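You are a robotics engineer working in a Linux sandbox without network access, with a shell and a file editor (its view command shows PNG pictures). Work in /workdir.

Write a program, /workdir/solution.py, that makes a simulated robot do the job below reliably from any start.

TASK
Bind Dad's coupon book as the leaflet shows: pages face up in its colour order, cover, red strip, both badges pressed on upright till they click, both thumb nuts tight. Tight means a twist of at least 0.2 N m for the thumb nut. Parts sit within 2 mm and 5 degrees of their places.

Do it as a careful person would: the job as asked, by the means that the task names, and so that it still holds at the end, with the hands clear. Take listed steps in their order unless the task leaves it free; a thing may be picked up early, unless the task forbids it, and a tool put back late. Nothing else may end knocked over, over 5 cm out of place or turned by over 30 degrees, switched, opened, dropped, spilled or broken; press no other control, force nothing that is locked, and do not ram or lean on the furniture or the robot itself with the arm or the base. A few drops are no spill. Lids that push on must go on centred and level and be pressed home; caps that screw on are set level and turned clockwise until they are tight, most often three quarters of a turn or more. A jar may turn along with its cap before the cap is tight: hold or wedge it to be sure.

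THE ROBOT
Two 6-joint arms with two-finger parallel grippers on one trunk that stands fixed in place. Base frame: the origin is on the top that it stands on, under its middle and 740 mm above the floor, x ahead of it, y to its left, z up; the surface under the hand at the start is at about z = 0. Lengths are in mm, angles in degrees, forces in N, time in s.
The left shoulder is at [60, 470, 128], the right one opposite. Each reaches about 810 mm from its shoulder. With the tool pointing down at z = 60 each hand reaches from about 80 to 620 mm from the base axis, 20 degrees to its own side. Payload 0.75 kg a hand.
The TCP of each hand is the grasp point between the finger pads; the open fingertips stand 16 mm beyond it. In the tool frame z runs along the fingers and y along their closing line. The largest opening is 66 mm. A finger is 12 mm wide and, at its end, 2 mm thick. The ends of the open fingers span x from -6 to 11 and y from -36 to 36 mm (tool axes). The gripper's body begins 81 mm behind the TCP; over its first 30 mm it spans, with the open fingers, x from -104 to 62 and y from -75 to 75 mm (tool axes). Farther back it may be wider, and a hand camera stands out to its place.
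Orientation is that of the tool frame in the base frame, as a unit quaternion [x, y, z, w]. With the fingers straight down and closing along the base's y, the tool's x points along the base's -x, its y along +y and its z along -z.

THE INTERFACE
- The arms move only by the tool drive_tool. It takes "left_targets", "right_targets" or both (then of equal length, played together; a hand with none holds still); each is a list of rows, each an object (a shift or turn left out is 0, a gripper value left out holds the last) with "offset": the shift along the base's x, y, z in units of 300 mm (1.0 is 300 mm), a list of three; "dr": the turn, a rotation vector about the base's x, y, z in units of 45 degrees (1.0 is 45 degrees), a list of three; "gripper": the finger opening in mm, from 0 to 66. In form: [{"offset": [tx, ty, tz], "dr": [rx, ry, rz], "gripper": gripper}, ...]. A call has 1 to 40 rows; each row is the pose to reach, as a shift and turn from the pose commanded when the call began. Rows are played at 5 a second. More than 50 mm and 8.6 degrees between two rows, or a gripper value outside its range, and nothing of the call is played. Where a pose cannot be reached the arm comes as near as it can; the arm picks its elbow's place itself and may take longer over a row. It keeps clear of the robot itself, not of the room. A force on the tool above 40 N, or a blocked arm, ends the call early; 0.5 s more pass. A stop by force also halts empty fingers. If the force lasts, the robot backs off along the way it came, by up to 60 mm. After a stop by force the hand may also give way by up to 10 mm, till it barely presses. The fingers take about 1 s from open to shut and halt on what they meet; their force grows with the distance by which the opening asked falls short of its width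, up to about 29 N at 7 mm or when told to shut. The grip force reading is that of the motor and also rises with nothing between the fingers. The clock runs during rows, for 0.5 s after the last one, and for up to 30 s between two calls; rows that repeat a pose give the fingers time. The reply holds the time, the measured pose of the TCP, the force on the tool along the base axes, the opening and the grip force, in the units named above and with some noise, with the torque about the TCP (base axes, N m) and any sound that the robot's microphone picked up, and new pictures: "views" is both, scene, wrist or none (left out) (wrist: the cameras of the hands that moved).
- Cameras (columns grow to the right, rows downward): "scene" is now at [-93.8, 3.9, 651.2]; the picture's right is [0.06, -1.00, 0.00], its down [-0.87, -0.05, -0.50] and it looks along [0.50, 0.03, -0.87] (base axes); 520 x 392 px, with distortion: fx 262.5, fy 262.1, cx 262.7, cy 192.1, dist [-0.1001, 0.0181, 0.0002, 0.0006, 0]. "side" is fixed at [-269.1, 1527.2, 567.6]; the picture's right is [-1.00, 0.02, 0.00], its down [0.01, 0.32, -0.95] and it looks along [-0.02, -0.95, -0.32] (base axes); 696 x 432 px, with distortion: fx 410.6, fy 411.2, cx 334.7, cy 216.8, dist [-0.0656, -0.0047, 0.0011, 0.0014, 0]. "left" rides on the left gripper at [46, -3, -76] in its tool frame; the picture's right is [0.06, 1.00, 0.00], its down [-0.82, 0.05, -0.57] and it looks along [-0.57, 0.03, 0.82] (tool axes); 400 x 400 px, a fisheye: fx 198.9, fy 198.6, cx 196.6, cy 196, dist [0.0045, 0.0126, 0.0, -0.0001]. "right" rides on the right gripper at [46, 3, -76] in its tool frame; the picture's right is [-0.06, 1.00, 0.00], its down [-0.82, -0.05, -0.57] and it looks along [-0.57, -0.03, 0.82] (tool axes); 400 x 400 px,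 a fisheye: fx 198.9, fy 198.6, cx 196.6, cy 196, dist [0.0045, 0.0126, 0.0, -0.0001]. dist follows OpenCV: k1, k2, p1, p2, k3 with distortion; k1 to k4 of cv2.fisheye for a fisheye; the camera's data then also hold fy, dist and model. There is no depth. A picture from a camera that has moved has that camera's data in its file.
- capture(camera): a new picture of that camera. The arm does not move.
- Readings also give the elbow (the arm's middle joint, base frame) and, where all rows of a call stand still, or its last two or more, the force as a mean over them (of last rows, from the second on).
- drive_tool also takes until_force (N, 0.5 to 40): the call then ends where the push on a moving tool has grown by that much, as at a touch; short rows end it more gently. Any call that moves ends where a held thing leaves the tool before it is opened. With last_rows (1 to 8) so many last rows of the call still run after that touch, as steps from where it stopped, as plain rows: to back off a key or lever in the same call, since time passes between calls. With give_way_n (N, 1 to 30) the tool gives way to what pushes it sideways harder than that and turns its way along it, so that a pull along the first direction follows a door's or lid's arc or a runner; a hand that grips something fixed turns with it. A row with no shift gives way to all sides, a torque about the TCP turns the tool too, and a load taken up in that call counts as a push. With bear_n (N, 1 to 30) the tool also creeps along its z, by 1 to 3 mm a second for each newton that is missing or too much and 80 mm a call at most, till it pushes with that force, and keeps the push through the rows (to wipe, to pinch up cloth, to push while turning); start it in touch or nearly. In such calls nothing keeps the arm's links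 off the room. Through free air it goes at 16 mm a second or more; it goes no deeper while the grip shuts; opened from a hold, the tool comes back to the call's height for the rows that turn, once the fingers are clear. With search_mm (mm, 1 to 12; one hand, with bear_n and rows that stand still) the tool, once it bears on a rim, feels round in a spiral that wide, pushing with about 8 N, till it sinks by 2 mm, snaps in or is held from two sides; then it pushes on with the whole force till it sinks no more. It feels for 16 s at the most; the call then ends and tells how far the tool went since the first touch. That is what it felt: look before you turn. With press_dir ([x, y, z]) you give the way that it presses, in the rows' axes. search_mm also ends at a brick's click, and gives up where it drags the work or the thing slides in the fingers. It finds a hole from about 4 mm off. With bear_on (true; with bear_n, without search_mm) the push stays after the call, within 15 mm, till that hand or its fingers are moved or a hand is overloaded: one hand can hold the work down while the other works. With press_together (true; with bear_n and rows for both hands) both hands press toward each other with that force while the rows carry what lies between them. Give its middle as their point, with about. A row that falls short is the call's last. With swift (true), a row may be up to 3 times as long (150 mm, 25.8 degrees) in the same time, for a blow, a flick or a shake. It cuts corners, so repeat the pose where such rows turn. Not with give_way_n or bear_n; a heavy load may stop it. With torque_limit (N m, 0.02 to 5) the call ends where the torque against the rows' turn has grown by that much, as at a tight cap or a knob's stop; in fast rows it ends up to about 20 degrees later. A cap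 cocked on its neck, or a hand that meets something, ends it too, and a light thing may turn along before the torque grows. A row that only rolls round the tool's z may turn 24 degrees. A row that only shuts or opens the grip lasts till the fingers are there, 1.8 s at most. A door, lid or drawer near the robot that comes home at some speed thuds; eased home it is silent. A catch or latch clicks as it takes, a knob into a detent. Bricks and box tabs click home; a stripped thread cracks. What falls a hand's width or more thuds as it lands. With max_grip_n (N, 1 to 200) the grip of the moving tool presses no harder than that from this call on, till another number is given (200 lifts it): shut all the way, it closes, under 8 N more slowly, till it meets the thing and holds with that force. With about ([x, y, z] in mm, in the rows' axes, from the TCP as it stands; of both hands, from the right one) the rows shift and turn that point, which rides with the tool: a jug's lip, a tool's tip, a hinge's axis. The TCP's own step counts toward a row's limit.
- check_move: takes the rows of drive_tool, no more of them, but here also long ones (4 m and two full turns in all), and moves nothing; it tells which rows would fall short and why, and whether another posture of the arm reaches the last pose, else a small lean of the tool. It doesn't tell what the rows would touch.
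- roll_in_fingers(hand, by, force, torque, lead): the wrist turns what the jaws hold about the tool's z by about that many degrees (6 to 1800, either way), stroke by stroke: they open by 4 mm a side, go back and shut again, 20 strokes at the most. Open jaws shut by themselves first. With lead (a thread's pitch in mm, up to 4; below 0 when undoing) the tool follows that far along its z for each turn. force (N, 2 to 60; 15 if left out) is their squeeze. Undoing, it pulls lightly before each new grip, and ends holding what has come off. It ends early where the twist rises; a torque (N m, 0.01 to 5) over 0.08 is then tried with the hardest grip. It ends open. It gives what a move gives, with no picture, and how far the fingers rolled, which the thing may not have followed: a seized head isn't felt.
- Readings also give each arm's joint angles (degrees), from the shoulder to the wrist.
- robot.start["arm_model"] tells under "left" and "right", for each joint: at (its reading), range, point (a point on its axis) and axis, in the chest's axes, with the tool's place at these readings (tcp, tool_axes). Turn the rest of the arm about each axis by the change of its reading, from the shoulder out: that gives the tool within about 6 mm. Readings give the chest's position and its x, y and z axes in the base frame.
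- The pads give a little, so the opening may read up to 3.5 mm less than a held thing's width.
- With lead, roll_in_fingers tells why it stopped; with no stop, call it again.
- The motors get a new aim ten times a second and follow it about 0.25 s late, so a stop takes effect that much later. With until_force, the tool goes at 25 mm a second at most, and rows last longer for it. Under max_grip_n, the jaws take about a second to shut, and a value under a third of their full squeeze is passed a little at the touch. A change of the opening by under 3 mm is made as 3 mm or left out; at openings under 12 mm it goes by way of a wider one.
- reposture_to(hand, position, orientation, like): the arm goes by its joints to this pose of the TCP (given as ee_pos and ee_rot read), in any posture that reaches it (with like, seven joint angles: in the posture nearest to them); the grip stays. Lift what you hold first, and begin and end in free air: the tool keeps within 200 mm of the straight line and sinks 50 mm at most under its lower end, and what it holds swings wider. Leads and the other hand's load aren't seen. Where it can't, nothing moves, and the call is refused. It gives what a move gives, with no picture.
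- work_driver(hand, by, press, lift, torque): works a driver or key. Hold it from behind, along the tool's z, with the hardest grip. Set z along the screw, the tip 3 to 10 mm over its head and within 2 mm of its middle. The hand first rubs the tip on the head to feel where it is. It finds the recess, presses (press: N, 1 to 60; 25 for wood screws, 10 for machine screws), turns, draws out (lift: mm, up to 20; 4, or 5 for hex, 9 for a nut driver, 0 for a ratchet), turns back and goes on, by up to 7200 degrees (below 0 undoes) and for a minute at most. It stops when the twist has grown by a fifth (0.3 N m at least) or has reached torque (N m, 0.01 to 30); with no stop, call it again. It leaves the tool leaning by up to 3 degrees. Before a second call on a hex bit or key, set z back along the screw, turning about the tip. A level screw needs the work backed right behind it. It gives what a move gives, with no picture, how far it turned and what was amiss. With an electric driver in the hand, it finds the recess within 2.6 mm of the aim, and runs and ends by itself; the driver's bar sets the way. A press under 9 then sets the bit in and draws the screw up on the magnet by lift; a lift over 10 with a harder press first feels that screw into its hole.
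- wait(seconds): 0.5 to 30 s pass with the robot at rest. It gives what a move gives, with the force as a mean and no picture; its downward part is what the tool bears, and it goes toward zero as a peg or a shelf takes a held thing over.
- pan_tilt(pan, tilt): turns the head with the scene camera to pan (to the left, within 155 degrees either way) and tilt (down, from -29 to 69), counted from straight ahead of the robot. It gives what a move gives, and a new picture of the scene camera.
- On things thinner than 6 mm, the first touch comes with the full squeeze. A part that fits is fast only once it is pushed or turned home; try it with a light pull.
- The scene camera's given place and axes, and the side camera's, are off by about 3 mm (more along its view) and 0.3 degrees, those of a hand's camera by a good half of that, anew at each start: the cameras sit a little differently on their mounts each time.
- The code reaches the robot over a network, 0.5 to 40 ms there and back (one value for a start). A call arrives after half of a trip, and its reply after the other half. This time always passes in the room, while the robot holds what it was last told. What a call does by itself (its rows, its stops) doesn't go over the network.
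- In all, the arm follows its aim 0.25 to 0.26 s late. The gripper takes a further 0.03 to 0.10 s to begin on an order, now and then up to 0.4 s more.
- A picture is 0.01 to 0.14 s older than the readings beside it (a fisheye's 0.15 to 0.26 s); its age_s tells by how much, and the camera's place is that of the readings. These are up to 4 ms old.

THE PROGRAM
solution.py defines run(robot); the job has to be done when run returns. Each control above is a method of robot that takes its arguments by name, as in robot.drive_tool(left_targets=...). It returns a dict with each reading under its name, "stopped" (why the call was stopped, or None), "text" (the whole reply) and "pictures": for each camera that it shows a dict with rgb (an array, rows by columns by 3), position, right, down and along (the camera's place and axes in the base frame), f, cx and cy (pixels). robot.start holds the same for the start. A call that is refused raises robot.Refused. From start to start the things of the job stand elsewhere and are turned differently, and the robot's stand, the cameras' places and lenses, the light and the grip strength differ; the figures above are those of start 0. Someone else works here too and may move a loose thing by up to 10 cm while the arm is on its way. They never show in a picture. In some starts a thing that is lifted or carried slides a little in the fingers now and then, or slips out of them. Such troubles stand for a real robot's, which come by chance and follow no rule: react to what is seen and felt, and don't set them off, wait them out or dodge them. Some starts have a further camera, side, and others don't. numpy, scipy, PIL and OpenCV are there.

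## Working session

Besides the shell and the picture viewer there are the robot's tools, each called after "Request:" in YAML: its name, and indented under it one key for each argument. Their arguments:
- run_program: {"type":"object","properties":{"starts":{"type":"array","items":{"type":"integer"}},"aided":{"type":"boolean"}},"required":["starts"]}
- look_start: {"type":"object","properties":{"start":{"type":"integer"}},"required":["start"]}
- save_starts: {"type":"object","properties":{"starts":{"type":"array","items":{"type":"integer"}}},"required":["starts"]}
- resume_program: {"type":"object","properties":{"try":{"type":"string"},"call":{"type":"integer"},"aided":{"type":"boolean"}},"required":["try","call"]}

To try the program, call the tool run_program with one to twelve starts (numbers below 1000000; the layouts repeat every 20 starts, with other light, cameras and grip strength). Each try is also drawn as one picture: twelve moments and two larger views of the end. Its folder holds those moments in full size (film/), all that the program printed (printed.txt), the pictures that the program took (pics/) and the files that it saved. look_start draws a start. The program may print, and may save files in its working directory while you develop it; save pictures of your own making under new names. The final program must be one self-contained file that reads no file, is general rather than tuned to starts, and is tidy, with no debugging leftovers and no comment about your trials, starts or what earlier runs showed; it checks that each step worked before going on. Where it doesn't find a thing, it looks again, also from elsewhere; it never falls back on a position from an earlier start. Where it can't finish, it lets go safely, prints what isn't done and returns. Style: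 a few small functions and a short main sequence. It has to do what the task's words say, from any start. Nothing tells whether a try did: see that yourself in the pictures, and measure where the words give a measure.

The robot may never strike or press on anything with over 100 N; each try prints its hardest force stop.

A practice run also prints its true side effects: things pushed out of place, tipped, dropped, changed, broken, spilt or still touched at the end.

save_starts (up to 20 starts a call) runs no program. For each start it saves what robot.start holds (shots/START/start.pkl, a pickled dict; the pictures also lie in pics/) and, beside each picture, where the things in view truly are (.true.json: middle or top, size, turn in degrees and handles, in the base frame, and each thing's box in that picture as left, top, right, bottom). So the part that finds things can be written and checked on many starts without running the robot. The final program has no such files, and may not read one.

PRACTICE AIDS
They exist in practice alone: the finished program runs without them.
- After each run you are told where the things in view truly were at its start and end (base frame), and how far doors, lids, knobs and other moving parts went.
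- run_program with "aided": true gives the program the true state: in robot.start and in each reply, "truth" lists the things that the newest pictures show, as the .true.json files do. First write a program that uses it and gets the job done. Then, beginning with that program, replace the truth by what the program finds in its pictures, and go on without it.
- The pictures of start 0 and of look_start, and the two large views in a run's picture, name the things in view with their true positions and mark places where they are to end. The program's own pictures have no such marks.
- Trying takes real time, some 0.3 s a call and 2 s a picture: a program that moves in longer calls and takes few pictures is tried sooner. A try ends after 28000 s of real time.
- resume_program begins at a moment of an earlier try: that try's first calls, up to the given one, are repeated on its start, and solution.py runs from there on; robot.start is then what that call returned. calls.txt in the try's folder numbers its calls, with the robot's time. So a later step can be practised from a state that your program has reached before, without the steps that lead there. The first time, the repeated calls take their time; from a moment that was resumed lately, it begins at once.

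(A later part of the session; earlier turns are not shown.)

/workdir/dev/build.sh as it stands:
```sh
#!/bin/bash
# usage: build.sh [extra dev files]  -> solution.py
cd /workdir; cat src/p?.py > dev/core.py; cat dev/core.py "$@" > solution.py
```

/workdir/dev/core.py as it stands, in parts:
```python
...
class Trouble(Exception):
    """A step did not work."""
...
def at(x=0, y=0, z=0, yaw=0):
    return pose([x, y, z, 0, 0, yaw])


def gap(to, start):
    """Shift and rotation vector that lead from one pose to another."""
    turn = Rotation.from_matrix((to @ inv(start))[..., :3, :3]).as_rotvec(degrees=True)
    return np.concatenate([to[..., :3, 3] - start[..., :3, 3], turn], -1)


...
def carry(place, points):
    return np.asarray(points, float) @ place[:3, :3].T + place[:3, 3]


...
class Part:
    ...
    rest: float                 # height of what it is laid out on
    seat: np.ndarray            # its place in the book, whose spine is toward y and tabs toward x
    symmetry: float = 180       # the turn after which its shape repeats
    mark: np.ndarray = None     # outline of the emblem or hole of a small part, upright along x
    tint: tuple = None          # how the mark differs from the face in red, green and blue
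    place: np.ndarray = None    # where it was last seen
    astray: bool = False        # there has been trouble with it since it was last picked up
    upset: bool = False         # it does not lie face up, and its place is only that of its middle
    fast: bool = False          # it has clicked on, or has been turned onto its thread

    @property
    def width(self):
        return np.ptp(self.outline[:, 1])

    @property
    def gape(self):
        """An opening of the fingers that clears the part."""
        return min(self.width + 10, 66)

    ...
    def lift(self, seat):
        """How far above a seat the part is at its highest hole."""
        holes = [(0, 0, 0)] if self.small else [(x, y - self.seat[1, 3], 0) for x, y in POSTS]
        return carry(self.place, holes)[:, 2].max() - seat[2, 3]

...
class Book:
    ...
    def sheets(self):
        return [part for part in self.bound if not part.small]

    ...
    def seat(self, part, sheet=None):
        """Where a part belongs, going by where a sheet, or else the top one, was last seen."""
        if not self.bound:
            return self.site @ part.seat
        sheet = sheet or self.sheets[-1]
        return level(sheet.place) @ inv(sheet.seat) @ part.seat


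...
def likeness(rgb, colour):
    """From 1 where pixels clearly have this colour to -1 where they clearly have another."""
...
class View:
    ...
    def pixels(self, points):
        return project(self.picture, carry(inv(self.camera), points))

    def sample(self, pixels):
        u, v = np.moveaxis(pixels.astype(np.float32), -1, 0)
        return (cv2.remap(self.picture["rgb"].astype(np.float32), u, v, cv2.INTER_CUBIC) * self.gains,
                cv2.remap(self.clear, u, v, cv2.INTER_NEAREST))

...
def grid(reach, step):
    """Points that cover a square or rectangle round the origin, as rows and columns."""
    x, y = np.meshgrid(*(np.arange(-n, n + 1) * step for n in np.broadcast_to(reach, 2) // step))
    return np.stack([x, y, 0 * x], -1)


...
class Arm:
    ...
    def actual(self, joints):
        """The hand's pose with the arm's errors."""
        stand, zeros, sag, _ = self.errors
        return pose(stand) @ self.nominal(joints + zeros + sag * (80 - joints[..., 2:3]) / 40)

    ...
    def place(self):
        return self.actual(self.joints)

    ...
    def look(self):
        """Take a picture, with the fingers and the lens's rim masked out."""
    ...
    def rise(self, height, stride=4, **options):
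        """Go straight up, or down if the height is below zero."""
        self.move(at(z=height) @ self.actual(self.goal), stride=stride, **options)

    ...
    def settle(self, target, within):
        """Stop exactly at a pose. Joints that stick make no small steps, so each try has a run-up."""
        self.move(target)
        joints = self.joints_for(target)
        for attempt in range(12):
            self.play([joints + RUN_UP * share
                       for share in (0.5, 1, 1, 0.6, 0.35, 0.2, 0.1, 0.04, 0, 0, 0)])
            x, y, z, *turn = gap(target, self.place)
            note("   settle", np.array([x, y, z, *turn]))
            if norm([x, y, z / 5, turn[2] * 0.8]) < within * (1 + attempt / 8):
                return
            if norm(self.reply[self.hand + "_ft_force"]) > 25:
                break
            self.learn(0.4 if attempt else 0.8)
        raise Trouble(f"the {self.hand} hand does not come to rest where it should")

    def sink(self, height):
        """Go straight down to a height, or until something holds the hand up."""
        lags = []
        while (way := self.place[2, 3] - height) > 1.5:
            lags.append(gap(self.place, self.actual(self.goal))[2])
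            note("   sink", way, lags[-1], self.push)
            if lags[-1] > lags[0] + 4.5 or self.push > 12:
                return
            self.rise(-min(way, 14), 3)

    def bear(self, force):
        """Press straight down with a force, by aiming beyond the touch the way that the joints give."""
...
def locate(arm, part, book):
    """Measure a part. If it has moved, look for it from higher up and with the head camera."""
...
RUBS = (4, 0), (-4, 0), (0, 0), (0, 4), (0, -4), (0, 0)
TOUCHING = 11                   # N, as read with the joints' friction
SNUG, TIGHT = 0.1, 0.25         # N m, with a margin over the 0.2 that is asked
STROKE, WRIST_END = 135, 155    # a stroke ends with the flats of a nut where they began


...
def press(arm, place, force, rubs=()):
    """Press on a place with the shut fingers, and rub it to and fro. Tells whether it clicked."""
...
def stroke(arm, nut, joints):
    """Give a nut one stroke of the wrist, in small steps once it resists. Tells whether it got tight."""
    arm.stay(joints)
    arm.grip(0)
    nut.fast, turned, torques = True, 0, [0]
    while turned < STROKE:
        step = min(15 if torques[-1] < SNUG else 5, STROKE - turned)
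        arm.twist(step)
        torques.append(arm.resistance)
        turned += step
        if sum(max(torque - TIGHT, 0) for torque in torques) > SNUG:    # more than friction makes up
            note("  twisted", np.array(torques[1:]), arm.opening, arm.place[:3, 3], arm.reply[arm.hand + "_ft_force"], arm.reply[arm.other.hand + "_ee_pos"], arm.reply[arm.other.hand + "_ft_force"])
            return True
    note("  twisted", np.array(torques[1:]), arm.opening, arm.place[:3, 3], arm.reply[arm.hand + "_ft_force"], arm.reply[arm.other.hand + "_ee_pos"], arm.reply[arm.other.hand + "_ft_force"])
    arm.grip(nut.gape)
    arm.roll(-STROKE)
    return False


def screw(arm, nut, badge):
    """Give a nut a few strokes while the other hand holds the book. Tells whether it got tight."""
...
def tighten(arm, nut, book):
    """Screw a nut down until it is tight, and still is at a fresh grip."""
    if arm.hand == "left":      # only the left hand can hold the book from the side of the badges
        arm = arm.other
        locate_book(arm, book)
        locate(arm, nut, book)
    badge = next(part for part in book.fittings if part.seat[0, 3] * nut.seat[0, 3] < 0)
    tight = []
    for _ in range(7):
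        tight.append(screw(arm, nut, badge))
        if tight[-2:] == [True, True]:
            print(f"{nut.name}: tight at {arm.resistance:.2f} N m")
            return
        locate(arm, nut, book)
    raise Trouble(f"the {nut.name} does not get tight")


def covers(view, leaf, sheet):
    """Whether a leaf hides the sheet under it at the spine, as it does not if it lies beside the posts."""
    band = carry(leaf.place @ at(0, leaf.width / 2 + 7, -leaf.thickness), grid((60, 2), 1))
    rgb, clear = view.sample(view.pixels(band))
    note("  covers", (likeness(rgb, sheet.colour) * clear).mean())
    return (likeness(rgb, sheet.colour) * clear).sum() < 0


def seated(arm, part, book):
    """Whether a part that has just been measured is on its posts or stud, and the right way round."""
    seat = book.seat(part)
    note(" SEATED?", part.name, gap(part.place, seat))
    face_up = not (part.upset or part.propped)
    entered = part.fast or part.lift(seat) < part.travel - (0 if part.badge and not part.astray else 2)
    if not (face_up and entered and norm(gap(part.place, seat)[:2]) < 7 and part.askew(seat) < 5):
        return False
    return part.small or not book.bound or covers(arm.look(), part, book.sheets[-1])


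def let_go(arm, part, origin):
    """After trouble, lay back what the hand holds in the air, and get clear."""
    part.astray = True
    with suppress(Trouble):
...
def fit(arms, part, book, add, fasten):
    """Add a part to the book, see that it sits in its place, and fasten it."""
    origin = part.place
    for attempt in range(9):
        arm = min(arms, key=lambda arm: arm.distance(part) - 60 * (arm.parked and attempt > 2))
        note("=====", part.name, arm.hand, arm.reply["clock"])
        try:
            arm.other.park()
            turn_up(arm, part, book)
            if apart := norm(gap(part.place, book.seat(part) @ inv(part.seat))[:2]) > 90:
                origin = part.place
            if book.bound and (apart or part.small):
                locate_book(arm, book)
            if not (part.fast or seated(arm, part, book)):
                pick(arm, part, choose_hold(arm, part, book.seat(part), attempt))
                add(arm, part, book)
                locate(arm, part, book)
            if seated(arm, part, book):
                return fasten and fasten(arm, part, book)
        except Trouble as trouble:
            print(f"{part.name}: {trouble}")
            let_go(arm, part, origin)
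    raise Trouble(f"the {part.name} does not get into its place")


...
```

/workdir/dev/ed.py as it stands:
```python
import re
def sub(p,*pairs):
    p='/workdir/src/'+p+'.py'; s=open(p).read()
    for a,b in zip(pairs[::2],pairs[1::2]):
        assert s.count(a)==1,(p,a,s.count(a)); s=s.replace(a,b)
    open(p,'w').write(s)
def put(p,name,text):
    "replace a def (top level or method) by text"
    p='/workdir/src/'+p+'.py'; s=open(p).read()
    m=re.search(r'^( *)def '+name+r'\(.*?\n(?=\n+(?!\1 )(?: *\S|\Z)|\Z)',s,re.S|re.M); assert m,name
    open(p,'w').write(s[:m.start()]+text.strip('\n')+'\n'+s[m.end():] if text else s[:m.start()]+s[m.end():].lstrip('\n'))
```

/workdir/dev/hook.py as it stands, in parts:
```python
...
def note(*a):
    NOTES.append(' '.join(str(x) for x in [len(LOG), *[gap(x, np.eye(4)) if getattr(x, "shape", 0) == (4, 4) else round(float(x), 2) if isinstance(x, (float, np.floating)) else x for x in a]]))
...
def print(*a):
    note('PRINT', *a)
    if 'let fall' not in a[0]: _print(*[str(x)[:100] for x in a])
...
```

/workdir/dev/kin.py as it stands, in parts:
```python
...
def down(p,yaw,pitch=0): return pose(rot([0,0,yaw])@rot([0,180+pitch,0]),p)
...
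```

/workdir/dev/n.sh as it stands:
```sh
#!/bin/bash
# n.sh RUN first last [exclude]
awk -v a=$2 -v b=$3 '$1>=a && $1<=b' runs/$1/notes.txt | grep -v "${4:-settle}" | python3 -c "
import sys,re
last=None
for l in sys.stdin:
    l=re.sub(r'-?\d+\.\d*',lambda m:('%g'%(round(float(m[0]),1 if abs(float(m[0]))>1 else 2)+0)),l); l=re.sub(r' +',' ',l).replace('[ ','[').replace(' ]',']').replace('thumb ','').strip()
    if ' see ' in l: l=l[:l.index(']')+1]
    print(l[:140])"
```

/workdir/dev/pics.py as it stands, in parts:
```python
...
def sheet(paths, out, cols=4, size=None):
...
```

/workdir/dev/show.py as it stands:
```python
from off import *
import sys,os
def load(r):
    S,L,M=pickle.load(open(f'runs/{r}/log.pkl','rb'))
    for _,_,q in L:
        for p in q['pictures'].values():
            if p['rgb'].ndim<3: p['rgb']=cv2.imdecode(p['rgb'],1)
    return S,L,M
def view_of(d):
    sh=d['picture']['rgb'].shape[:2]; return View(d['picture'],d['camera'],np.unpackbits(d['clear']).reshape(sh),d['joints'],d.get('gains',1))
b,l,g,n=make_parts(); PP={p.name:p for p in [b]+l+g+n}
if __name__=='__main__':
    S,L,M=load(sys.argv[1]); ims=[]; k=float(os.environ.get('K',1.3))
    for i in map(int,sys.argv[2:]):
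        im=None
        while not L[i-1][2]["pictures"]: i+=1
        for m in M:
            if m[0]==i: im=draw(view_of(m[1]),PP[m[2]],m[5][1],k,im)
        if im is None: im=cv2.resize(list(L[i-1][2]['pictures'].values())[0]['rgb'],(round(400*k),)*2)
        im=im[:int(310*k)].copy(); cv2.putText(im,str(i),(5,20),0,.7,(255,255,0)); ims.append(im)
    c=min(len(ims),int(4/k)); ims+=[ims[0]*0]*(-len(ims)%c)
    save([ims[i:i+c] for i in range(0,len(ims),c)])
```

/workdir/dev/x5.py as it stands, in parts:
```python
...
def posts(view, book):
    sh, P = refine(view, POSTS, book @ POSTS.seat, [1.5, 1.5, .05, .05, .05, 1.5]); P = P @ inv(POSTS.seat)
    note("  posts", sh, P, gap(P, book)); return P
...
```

```bash
cd /workdir && dev/n.sh 046_start135 426 450 "settle\|  see " | head -16; dev/n.sh 046_start136 655 800 "settle\|  see \|measured .* badge\|hub\|SEATED" | head -48; PYTHONPATH=$PYTHONPATH:dev K=1.0 python3 dev/show.py 046_start136 420 447 651 679
```

```text
426 measured heart badge 0.97 [181.7 -3 39.2] -90.3 [0.03 0]
426 SEATED? heart badge [-0.48 1.4 1.1 0 0 0.92]
426 CHECKPOINT 11
426 ===== first nut right 919.8
430 measured first nut 1 [160.3 -342.2 14.9] -9.9 [0 -0.01]
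432 hub 17.8 34.5
436 measured star badge 1 [289.5 -7 39] -91.7 [0.01 0]
440 measured heart badge 0.98 [181.7 -3 38.8] -90.2 [0.02 -0.01]
440 SEATED? first nut [-119.1 -303.6 -34 0 0 172.2]
442 TEXT right hand out of reach, approached as far as the arm can: row 2 (row 2: the arm would meet the robot's body; short by 9 mm and 0 d
445 sink 20.2 0.5 5.1
446 TEXT right hand out of reach, approached as far as the arm can: row 2 (row 2: the arm would meet the robot's body; short by 6 mm and 0 d
446 sink 20.2 0 5.1
447 TEXT right hand out of reach, approached as far as the arm can: row 2 (row 2: the arm would meet the robot's body; short by 5 mm and 0 d
447 sink 20.2 0 4.8
448 TEXT right hand out of reach, approached as far as the arm can: row 2 (row 2: the arm would meet the robot's body; short by 6 mm and 0 d
655 sink 7.3 1.6 4.3
657 ease [-2, -2.9, 2.7] [193.4 -163 2.7]
658 gripped first nut 23.1 [-1.7 0.78 10.1 -0.19 -0.24 165]
659 held first nut 0.9 [-1.1 0.03 10.2 -0.19 -0.24 165.2]
660 STOPPED stopped in row 6 (right hand): the held thing left the tool; the commanded pose is now the measured one
660 PRINT first nut: stopped in row 6 (right hand): the held thing left the tool
662 ===== first nut right 1418.2
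666 measured first nut 0.99 [195 -160.7 12.8] 2.6 [-0.01 0.01]
682 sink 19.2 -0.28 4.8
683 sink 14 8.5 25.8
684 ease [0.2, 2.1, 9] [196.8 -161.3 15.4]
684 PRINT first nut: something beside the first nut is in the way
684 ===== first nut right 1463.8
688 measured first nut 0.99 [194.9 -160.5 13.4] 3.2 [-0.01 0]
704 sink 20.4 0.66 5
705 sink 13.7 8 21.8
706 ease [-0.9, 0.7, 4.8] [197.7 -159.8 15.4]
706 PRINT first nut: something beside the first nut is in the way
706 ===== first nut right 1509
710 measured first nut 1 [195.2 -160.5 10.7] 7.5 [-0.01 0.01]
726 sink 20.4 1.4 4.5
727 sink 6.9 1.9 4.5
729 gripped first nut 24.1 [-2.3 -0.23 11 -0.28 0.06 8.9]
730 held first nut 0.93 [-2.1 0.13 11.4 -0.29 0.03 8.9]
731 STOPPED stopped in row 6 (right hand): the held thing left the tool; the commanded pose is now the measured one
731 PRINT first nut: stopped in row 6 (right hand): the held thing left the tool
733 ===== first nut right 1558.9
737 measured first nut 1 [196.3 -159.6 12.5] 8.5 [-0.02 0.01]
754 sink 19.2 -0.14 4.9
755 sink 13.7 8.4 22.5
756 ease [0, 0.1, 6.5] [198.7 -159.7 14.9]
756 PRINT first nut: something beside the first nut is in the way
756 ===== first nut right 1605.8
760 measured first nut 0.99 [196 -159.4 13.2] 9 [-0.01 0.01]
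775 sink 20.8 1.3 4.3
776 sink 6.1 0.63 3.9
777 sink 3.1 3.7 11.3
779 ease [2.3, 7.7, 1.6] [194.8 -161.1 0.53]
780 gripped first nut 24.8 [2.1 1 12.7 -0.68 0.55 -15.2]
781 held first nut 0.93 [2.8 -0.09 12.7 -0.66 0.55 -15.4]
784 held first nut 1 [2.9 0.09 12.4 -0.64 0.56 -14.8]
789 sink 9.4 0.39 2.9
791 held first nut 1 [2.9 0.01 12.6 0.01 0 -0.69]
791 PROBE first nut -7 [0.17 -0.38 -7 0.25 0.18 -0.73]
791 sink 5.9 0.78 3.9
792 sink 3.9 4.7 12
793 sink 2.7 7.4 15
794 ease [0.5, 1.3, 4.7] [285.4 -8.1 37]
```

View /workdir/v/a.png

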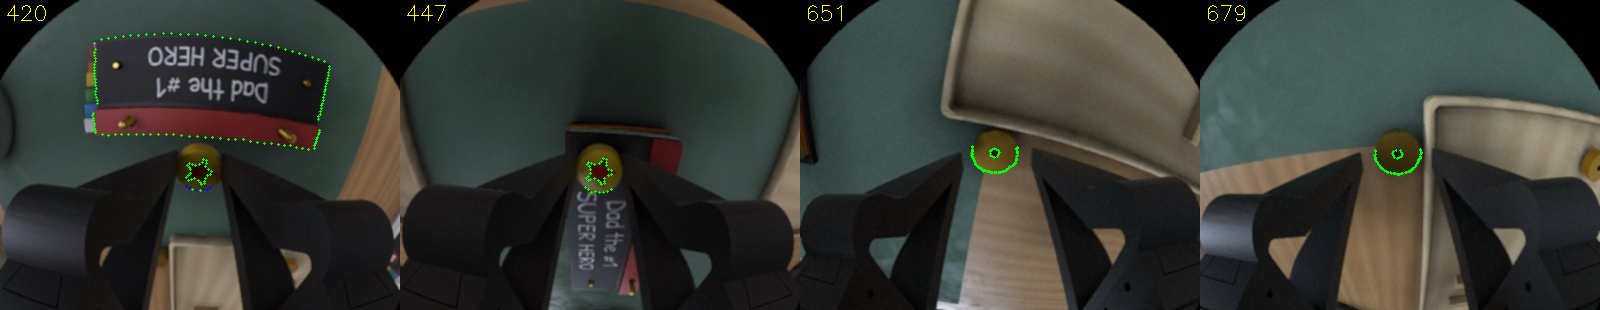

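```bash
cd /workdir && PYTHONPATH=$PYTHONPATH:dev python3 - <<'EOF'
from show import *
import glob,re
n=0; fin=[]
for f in sorted(glob.glob('runs/0[34]*/notes.txt')+glob.glob('runs/029*/notes.txt')):
    seq=[];name=''
    for l in open(f):
        if '=====' in l:
            y=[s for s in seq if isinstance(s,float)]
            if len(y)>2:
                n+=1
                if np.ptp((np.array(y)-y[0]+180)%360)>3: print(f[5:-10],name,*seq[:14])
            seq=[]; name=l.split()[2]
        if m:=re.match(r'\d+\s+held .*badge ([\d.]+) \[(.*)\]',l): seq.append(round(float(m[2].split()[5]),1))
        if m:=re.match(r'\d+\s+gripped .*badge ([\d.]+)',l): seq.append(m[1]+'mm')
        if 'PROBE' in l and seq: seq.append('P')
        if 'PRESSED True' in l: seq.append('ok')
        if 'SEATED' in l and seq[-1:]==['ok']: fin.append((round(abs((float(l.split()[-1].strip(']') or l.split()[-2])+36)%72-36),1),f[5:-10],name)); seq.append('.')
print(n, len(fin), sorted(fin)[-8:])
for r in ('046_start124','046_start132','046_start138'):
    S,L,M=pickle.load(open(f'runs/{r}/log.pkl','rb'))
    for c,(_,_,q) in enumerate(L,1):
        if c>500 and q['stopped']:
            print(r,c,*[f"({p['right_opening']} {p['right_torque'][2]} z{p['right_ee_pos'][2]} j{p['right_joint angles'][-1]:.0f})" for _,_,p in L[c-5:c]],L[c-2][2]['right_grasp_force'])
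EOF
dev/n.sh 046_start124 780 1000 "settle\|sink\|  see \|facing\|ease\|badge\|bear\|steadied" | cut -c1-100 | tail -32
```

```text
029_start25 star 20.7mm -14.3 -18.0 -18.0 P ok .
029_start25 heart 20.7mm -16.6 -16.4 -16.5 P -16.4 -26.7 P -26.5 -26.8 P -26.4 -26.0 P
029_start33 star 20.5mm -14.6 -4.7 -4.6 P -4.7 -4.6 P ok .
030_start46 heart 20.6mm -14.9 -14.7 -32.2 P -29.7 -29.4 P ok .
031_start77 star 20.6mm -14.2 -26.6 -27.0 P -26.8 -26.7 P
031_start77 heart 20.6mm -14.9 -17.0 -34.6 P -32.9 -34.2 P ok .
034_start92 star 20.5mm -75.1 -72.0 -72.0 P ok .
035_start110 star 20.9mm -46.0 -46.1 -42.4 P -42.3 -42.2 P ok .
039_start108 star 21.4mm -0.6 -0.7 -0.6 P -1.6 -0.5 P -0.8 -0.4 P -0.6 0.9 P
043_start113 heart 20.9mm 78.9 77.2 79.7 P 76.2 79.5 P 77.7 80.1 P 79.3 78.9 P
045_start129 heart 20.7mm -15.1 -15.1 -32.9 P -32.7 -33.5 P ok .
046_start121 heart 20.8mm -16.6 -16.8 -32.8 P -32.5 -32.7 P ok .
046_start136 star 21.0mm 89.8 89.8 89.8 P 90.3 89.7 P 89.8 89.6 P 89.9 78.8 P
046_start141 heart 21.1mm -89.0 -89.2 -105.6 P -105.4 -106.3 P ok .
153 138 [(1.9, '029_start38', 'star'), (1.9, '045_start127', 'heart'), (2.0, '030_start55', 'heart'), (2.0, '031_start79', 'heart'), (2.0, '043_start111', 'star'), (2.1, '030_start47', 'heart'), (4.6, '043_start113', 'heart'), (6.0, '046_start121', 'heart')]
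046_start124 855 (23.2 0.09 z57.5 j34) (23.6 0.35 z57.5 j48) (23.8 0.28 z57.7 j53) (16.5 0.02 z57.6 j60) (0.0 -0.01 z57.9 j74) 27.0
046_start124 914 (24.0 0.04 z57.4 j16) (23.8 -0.02 z57.4 j31) (22.5 0.18 z57.3 j45) (22.1 0.12 z57.1 j50) (0.0 0.03 z56.9 j66) 26.5
046_start124 968 (23.1 -0.02 z58.4 j14) (24.1 0.37 z58.3 j27) (24.4 0.34 z58.4 j32) (16.5 0.15 z57.8 j38) (0.0 -0.01 z58.0 j54) 26.9
046_start132 765 (23.1 0.28 z56.7 j30) (23.2 0.35 z56.7 j34) (23.4 0.14 z56.9 j41) (14.7 0.12 z57.0 j46) (0.0 -0.03 z57.7 j59) 30.5
046_start138 825 (23.2 0.34 z53.5 j37) (23.5 0.29 z53.5 j42) (23.2 0.09 z53.3 j48) (14.6 -0.05 z53.8 j64) (0.0 -0.03 z53.9 j79) 29.6
784 twisted [0.02 0 0.01 0.03 0.02 -0.04 0.02 -0.06 -0.07] 23.1 [282.2 -32.2 43.1] [-2.4, -3.8, -4] 
796 twisted [-0.04 -0.04 0.04 0.04 -0.04 0 0.03 0 0.06] 23.1 [283.4 -31.8 43.1] [-3, -6.6, 0.5] [145
808 twisted [-0.01 0.03 -0.02 -0.02 0.02 -0.02 -0.07 0.01 0.01] 23.1 [282.6 -32.2 43.1] [-4.4, -7.9,
822 twisted [-0.01 0 -0.04 -0.03 0.02 0.03 0.04 0.11 0.12 0.11 0.19] 23.1 [283.8 -31 43.8] [-2.3, -4
828 twisted [0.21 0.3 0.35] 23.2 [283 -31.5 43] [-1.5, -6.6, 0.2] [145.5, 0.2, 50.8] [0, 0.9, 10.7]
836 measured first nut 0.98 [282.3 -31.1 48.8] 153.6 [0.01 -0.01]
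843 gripped first nut 24.9 [1.1 -0.04 7.1 0.01 -0.04 109.9]
855 STOPPED stopped in row 3 (right hand): the held thing left the tool; the commanded pose is now t
859 PRINT first nut: stopped in row 3 (right hand): the held thing left the tool
859 ===== first nut right 1672.3
863 measured first nut 0.97 [288 -26.6 49.1] 100.8 [0 0]
871 SEATED? first nut [-0.58 0.51 0.63 0 0 -76.5]
878 gripped first nut 24.9 [1.1 0.18 5.6 -0.12 0.15 53.6]
889 twisted [0.02 0.22 0.29 0.28 0.31] 23.6 [287.2 -26.8 42.1] [3.9, 6.7, 1.9] [150.9, 0.8, 51.2] [-
897 measured first nut 0.91 [289.3 -26.6 49] 57.2 [0 0]
904 gripped first nut 24.1 [0.46 0.18 6.6 0.1 0.08 11]
914 STOPPED stopped in row 3 (right hand): the held thing left the tool; the commanded pose is now t
918 PRINT first nut: stopped in row 3 (right hand): the held thing left the tool
918 ===== first nut right 1801.1
922 measured first nut 0.93 [294.7 -24.6 47.5] 11.9 [-0.01 0]
930 SEATED? first nut [-0.34 0.77 -1.8 0 0 -166.5]
936 gripped first nut 23.6 [0.43 -0.54 7.4 -0.5 0.29 -37.6]
943 twisted [0.36] 24.3 [294.8 -24.3 39.2] [3.4, 5.7, 4.1] [157.1, 1.4, 51] [-1.1, 6.3, 13.3]
944 TEXT right hand out of reach, approached as far as the arm can: row 1 (row 1: the arm can't take
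951 measured first nut 0.96 [294.5 -24.4 49.8] 0.21 [-0.01 0.01]
958 gripped first nut 23.1 [1 1.3 6.8 -0.06 -0.22 -47.7]
968 STOPPED stopped in row 3 (right hand): the held thing left the tool; the commanded pose is now t
972 PRINT first nut: stopped in row 3 (right hand): the held thing left the tool
972 ===== first nut left 1929.2
977 measured first nut 0.96 [305.3 -12.1 45.4] -44.8 [-0.01 0.01]
985 SEATED? first nut [-0.34 -0.47 -3.4 0 0 131.1]
998 measured first nut 0.99 [301.5 -15.3 49] -42.3 [0 0.01]
```

```bash
cd /workdir && cat dev/resume.py; cp -r src old/src_046; PYTHONPATH=$PYTHONPATH:dev python3 - <<'EOF'
from ed import *
sub('p1','''    fast: bool = False          # it has clicked on, or has been turned onto its thread
''','''    fast: bool = False          # it has clicked on, or has been turned onto its thread
    tight: bool = False         # it would turn no farther at the last grip
''')
put('p3','sink','''
    def sink(self, height):
        """Go straight down to a height, or until something holds the hand up."""
        lags = []
        while (way := self.place[2, 3] - height) > 1.5 and len(lags) < 12:
            lags.append(gap(self.place, self.actual(self.goal))[2])
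            note("   sink", way, lags[-1], self.push)
            if lags[-1] > lags[0] + 4.5 or self.push > 12:
                return
            self.rise(-min(way, 14), 3)
''')
sub('p5','''        step = min(15 if torques[-1] < SNUG else 5, STROKE - turned)''','''        step = min(5 if nut.tight or torques[-1] > SNUG else 15, STROKE - turned)''',
'''        if sum(max(torque - TIGHT, 0) for torque in torques) > SNUG:    # more than friction makes up''',
'''        if sum(max(torque - TIGHT, 0) for torque in torques) > (0 if nut.tight else FLICKER):''',
'''SNUG, TIGHT = 0.1, 0.25         # N m, with a margin over the 0.2 that is asked
''','''SNUG, TIGHT = 0.1, 0.25         # N m, with a margin over the 0.2 that is asked
FLICKER = 0.1                   # N m that the wrist's friction can add to a reading
''',
'''    tight = []
    for _ in range(7):
        tight.append(screw(arm, nut, badge))
        if tight[-2:] == [True, True]:
''','''    for _ in range(7):
        was_tight, nut.tight = nut.tight, screw(arm, nut, badge)
        if was_tight and nut.tight:
''','range(9)','range(12)')
put('p5','covers','')
put('p5','flatten','''
def covers(view, leaf, sheet):
    """Whether a leaf hides the sheet under it at the spine, as it does not if it lies beside the posts."""
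    band = carry(leaf.place @ at(0, leaf.width / 2 + 7, -leaf.thickness), grid((60, 2), 1))
    rgb, clear = view.sample(view.pixels(band))
    note("  covers", (likeness(rgb, sheet.colour) * clear).mean())
    return (likeness(rgb, sheet.colour) * clear).sum() < 0


def flatten(arm, leaf, book):
    """If a leaf hangs on the posts, rub it down."""
    for attempt in range(6):
        note(" LIFT", leaf.name, leaf.lift(book.seat(leaf)), gap(leaf.place, book.seat(leaf)))
        if leaf.lift(book.seat(leaf)) < 1.6 + 0.3 * attempt:
            return
        press(arm, leaf.place @ at(0, 18 - leaf.seat[1, 3]), TOUCHING, RUBS)
        leaf.place[2, 3] = book.seat(leaf)[2, 3]
        locate(arm, leaf, book)
        if not covers(arm.look(), leaf, book.sheets[-1]):
            break
    raise Trouble(f"the {leaf.name} does not lie flat")
''')
EOF
dev/n.sh 046_start137 81 101 "xx" | grep -v "settle\|facing"
```

```text
# resume.py RUN K [extra]: build a solution.py that goes on from checkpoint K of RUN; prints the call number
import os,sys,pickle,subprocess
run,k=sys.argv[1],int(sys.argv[2]); c=pickle.load(open(f'runs/{run}/check.pkl','rb'))[k]
subprocess.run(['dev/build.sh',*sys.argv[3:],'dev/hook.py'])
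total=int(open(f'runs/{run}/calls.txt').read().split('\n')[-2].split()[0]); own=len(pickle.load(open(f'runs/{run}/log.pkl','rb'))[1])
s=open('solution.py').read()
s=s.replace('''        survey(arms, loose)
        book = Book(loose)
''','''        book = restore(arms, loose)
''').replace("                checkpoint(arms, book)\n",f"                if part in book.bound: continue\n                if len(book.bound) >= {os.environ.get('UPTO',99)}: return\n                checkpoint(arms, book)\n")
s=s.replace("    try: _run(Spy","    for h in ('left', 'right'): robot.start['pictures'].setdefault(h, dict(right=[1,0,0], down=[0,1,0], along=[0,0,1], position=[0,0,0]))\n    try: _run(Spy")
s+=f'''
STATE = {c!r}
def restore(arms, loose):
    for a, d in zip(arms, STATE['arms']):
        for k, v in d.items(): setattr(a, k, np.array(v))
        a.goal = a.joints; a.learn(0)
    for p, place in zip(loose, STATE['places']): p.place = np.array(place)
    book = Book(loose); book.site = np.array(STATE['site'])
    for _ in range(STATE['bound']): book.bound.append(loose.pop(0))
    return book
'''
open('solution.py','w').write(s); print('resume at call',total-own+c['call'])
81 held red page 0.96 [-3.2 0.07 11 0.22 0.32 179.8]
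81 PROBE red page -7.6 [0.3 0.23 -7.7 0.06 0.14 -0.04]
81 sink 21.7 0.48 4.3
82 sink 16.1 8.8 16.1
83 ease [3.6, -8.2, 9.7] [240.4 5.9 26.4]
87 see red page 1 0.96 [237.3 5.7 28.6 0.43 37.3 175.7]
87 see red page 0.64 0.5 [249.4 -0.12 14.7 1.7 6.7 179.2]
89 see red page 1 0.96 [237.8 5.5 29.2 1.2 36.5 175.6]
89 see red page 1 0.96 [237.8 5.4 29.3 1.3 36.5 175.6]
89 measured red page 0.96 [237.6 5.8 28.7] 179.4 [0.38 23.7]
89 SEATED? red page [1.9 -2.5 16.9 -24.4 0.54 -0.41]
90 covers -1
90 LIFT red page 25.4 [1.9 -2.5 16.9 -24.4 0.54 -0.41]
93 sink 7.5 1.5 2.9
95 bear 11 [1.2, -1.9, 7.6] [236.4 -8.2 32.5]
99 see red page 0.99 0.96 [238.2 0.42 25.2 -0.08 35.5 176]
99 see red page 0.93 0.55 [227.1 -0.46 15.4 -14.8 23.4 175.6]
101 see red page 1 0.96 [238.5 0.5 25.6 0.46 35.2 176]
101 see red page 1 0.96 [238.5 0.45 25.6 0.43 35.2 176]
101 measured red page 0.96 [238.4 0.63 25.2] 179.5 [0.01 22.7]
101 SEATED? red page [2.6 -7.6 13.4 -23.3 0.14 -0.34]
101 PRINT red page: the red page does not lie flat
101 ===== red page left 243.1
```

```bash
cd /workdir && ls . dev old runs | head -150 && wc -l src/*.py
```

```text
.:
dev
old
pics
runs
shots
solution.py
src
start0
v

dev:
E.pkl
a1.py
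a10.py
a11.py
a2.py
a3.pkl
a3.py
a4.py
a5.py
a6.py
a7.py
a8.py
a9.py
aim.py
arm0.py
b1.py
ba.pkl
badges.py
build.sh
cal0.pkl
cal1.pkl
cal2.pkl
cal3.pkl
core.py
crop.py
e1.py
e2.py
e3.py
ed.py
final.sh
heads.pkl
hook.py
kin.py
leafstat.py
lifts.py
meas.pkl
mont.py
moved.py
n.sh
nutt.py
off.py
old
ov.py
ov2.py
ov3.py
p2_old.py
pics.py
replay.py
resume.py
retwist.py
rolls.sh
sheet.py
show.py
slips.py
st.py
starts.pkl
state.py
t1.py
t10.py
t11.py
t12.py
t13.py
t14.py
t15.py
t16.py
t17.py
t18.py
t19.py
t2.py
t20.py
t21.py
t22.py
t23.py
t24.py
t25.py
t26.py
t27.py
t28.py
t29.py
t3.py
t30.py
t31.py
t32.py
t33.py
t34.py
t35.py
t36.py
t37.py
t4.py
t5.py
t6.py
t7.py
t8.py
t9.py
tr.py
tt.py
tw.py
v2.py
vis.py
wb.py
wb2.py
x1.py
x2.py
x3.py
x4.py
x5.py
x6.py
x7.py
x8.py
x9.py
yaws.py

old:
solution_032.py
solution_044_final.py
solution_046_final.py
src_025
src_028
src_029
src_031
src_032
src_035
src_043
src_046

runs:
002_start0
003_start0
004_start0
004_start1
004_start2
004_start3
005_start0
006_start0
007_start1
008_start1
009_start1
010_start1
  202 src/p1.py
  184 src/p2.py
  259 src/p3.py
  252 src/p4.py
  398 src/p5.py
 1295 total
```

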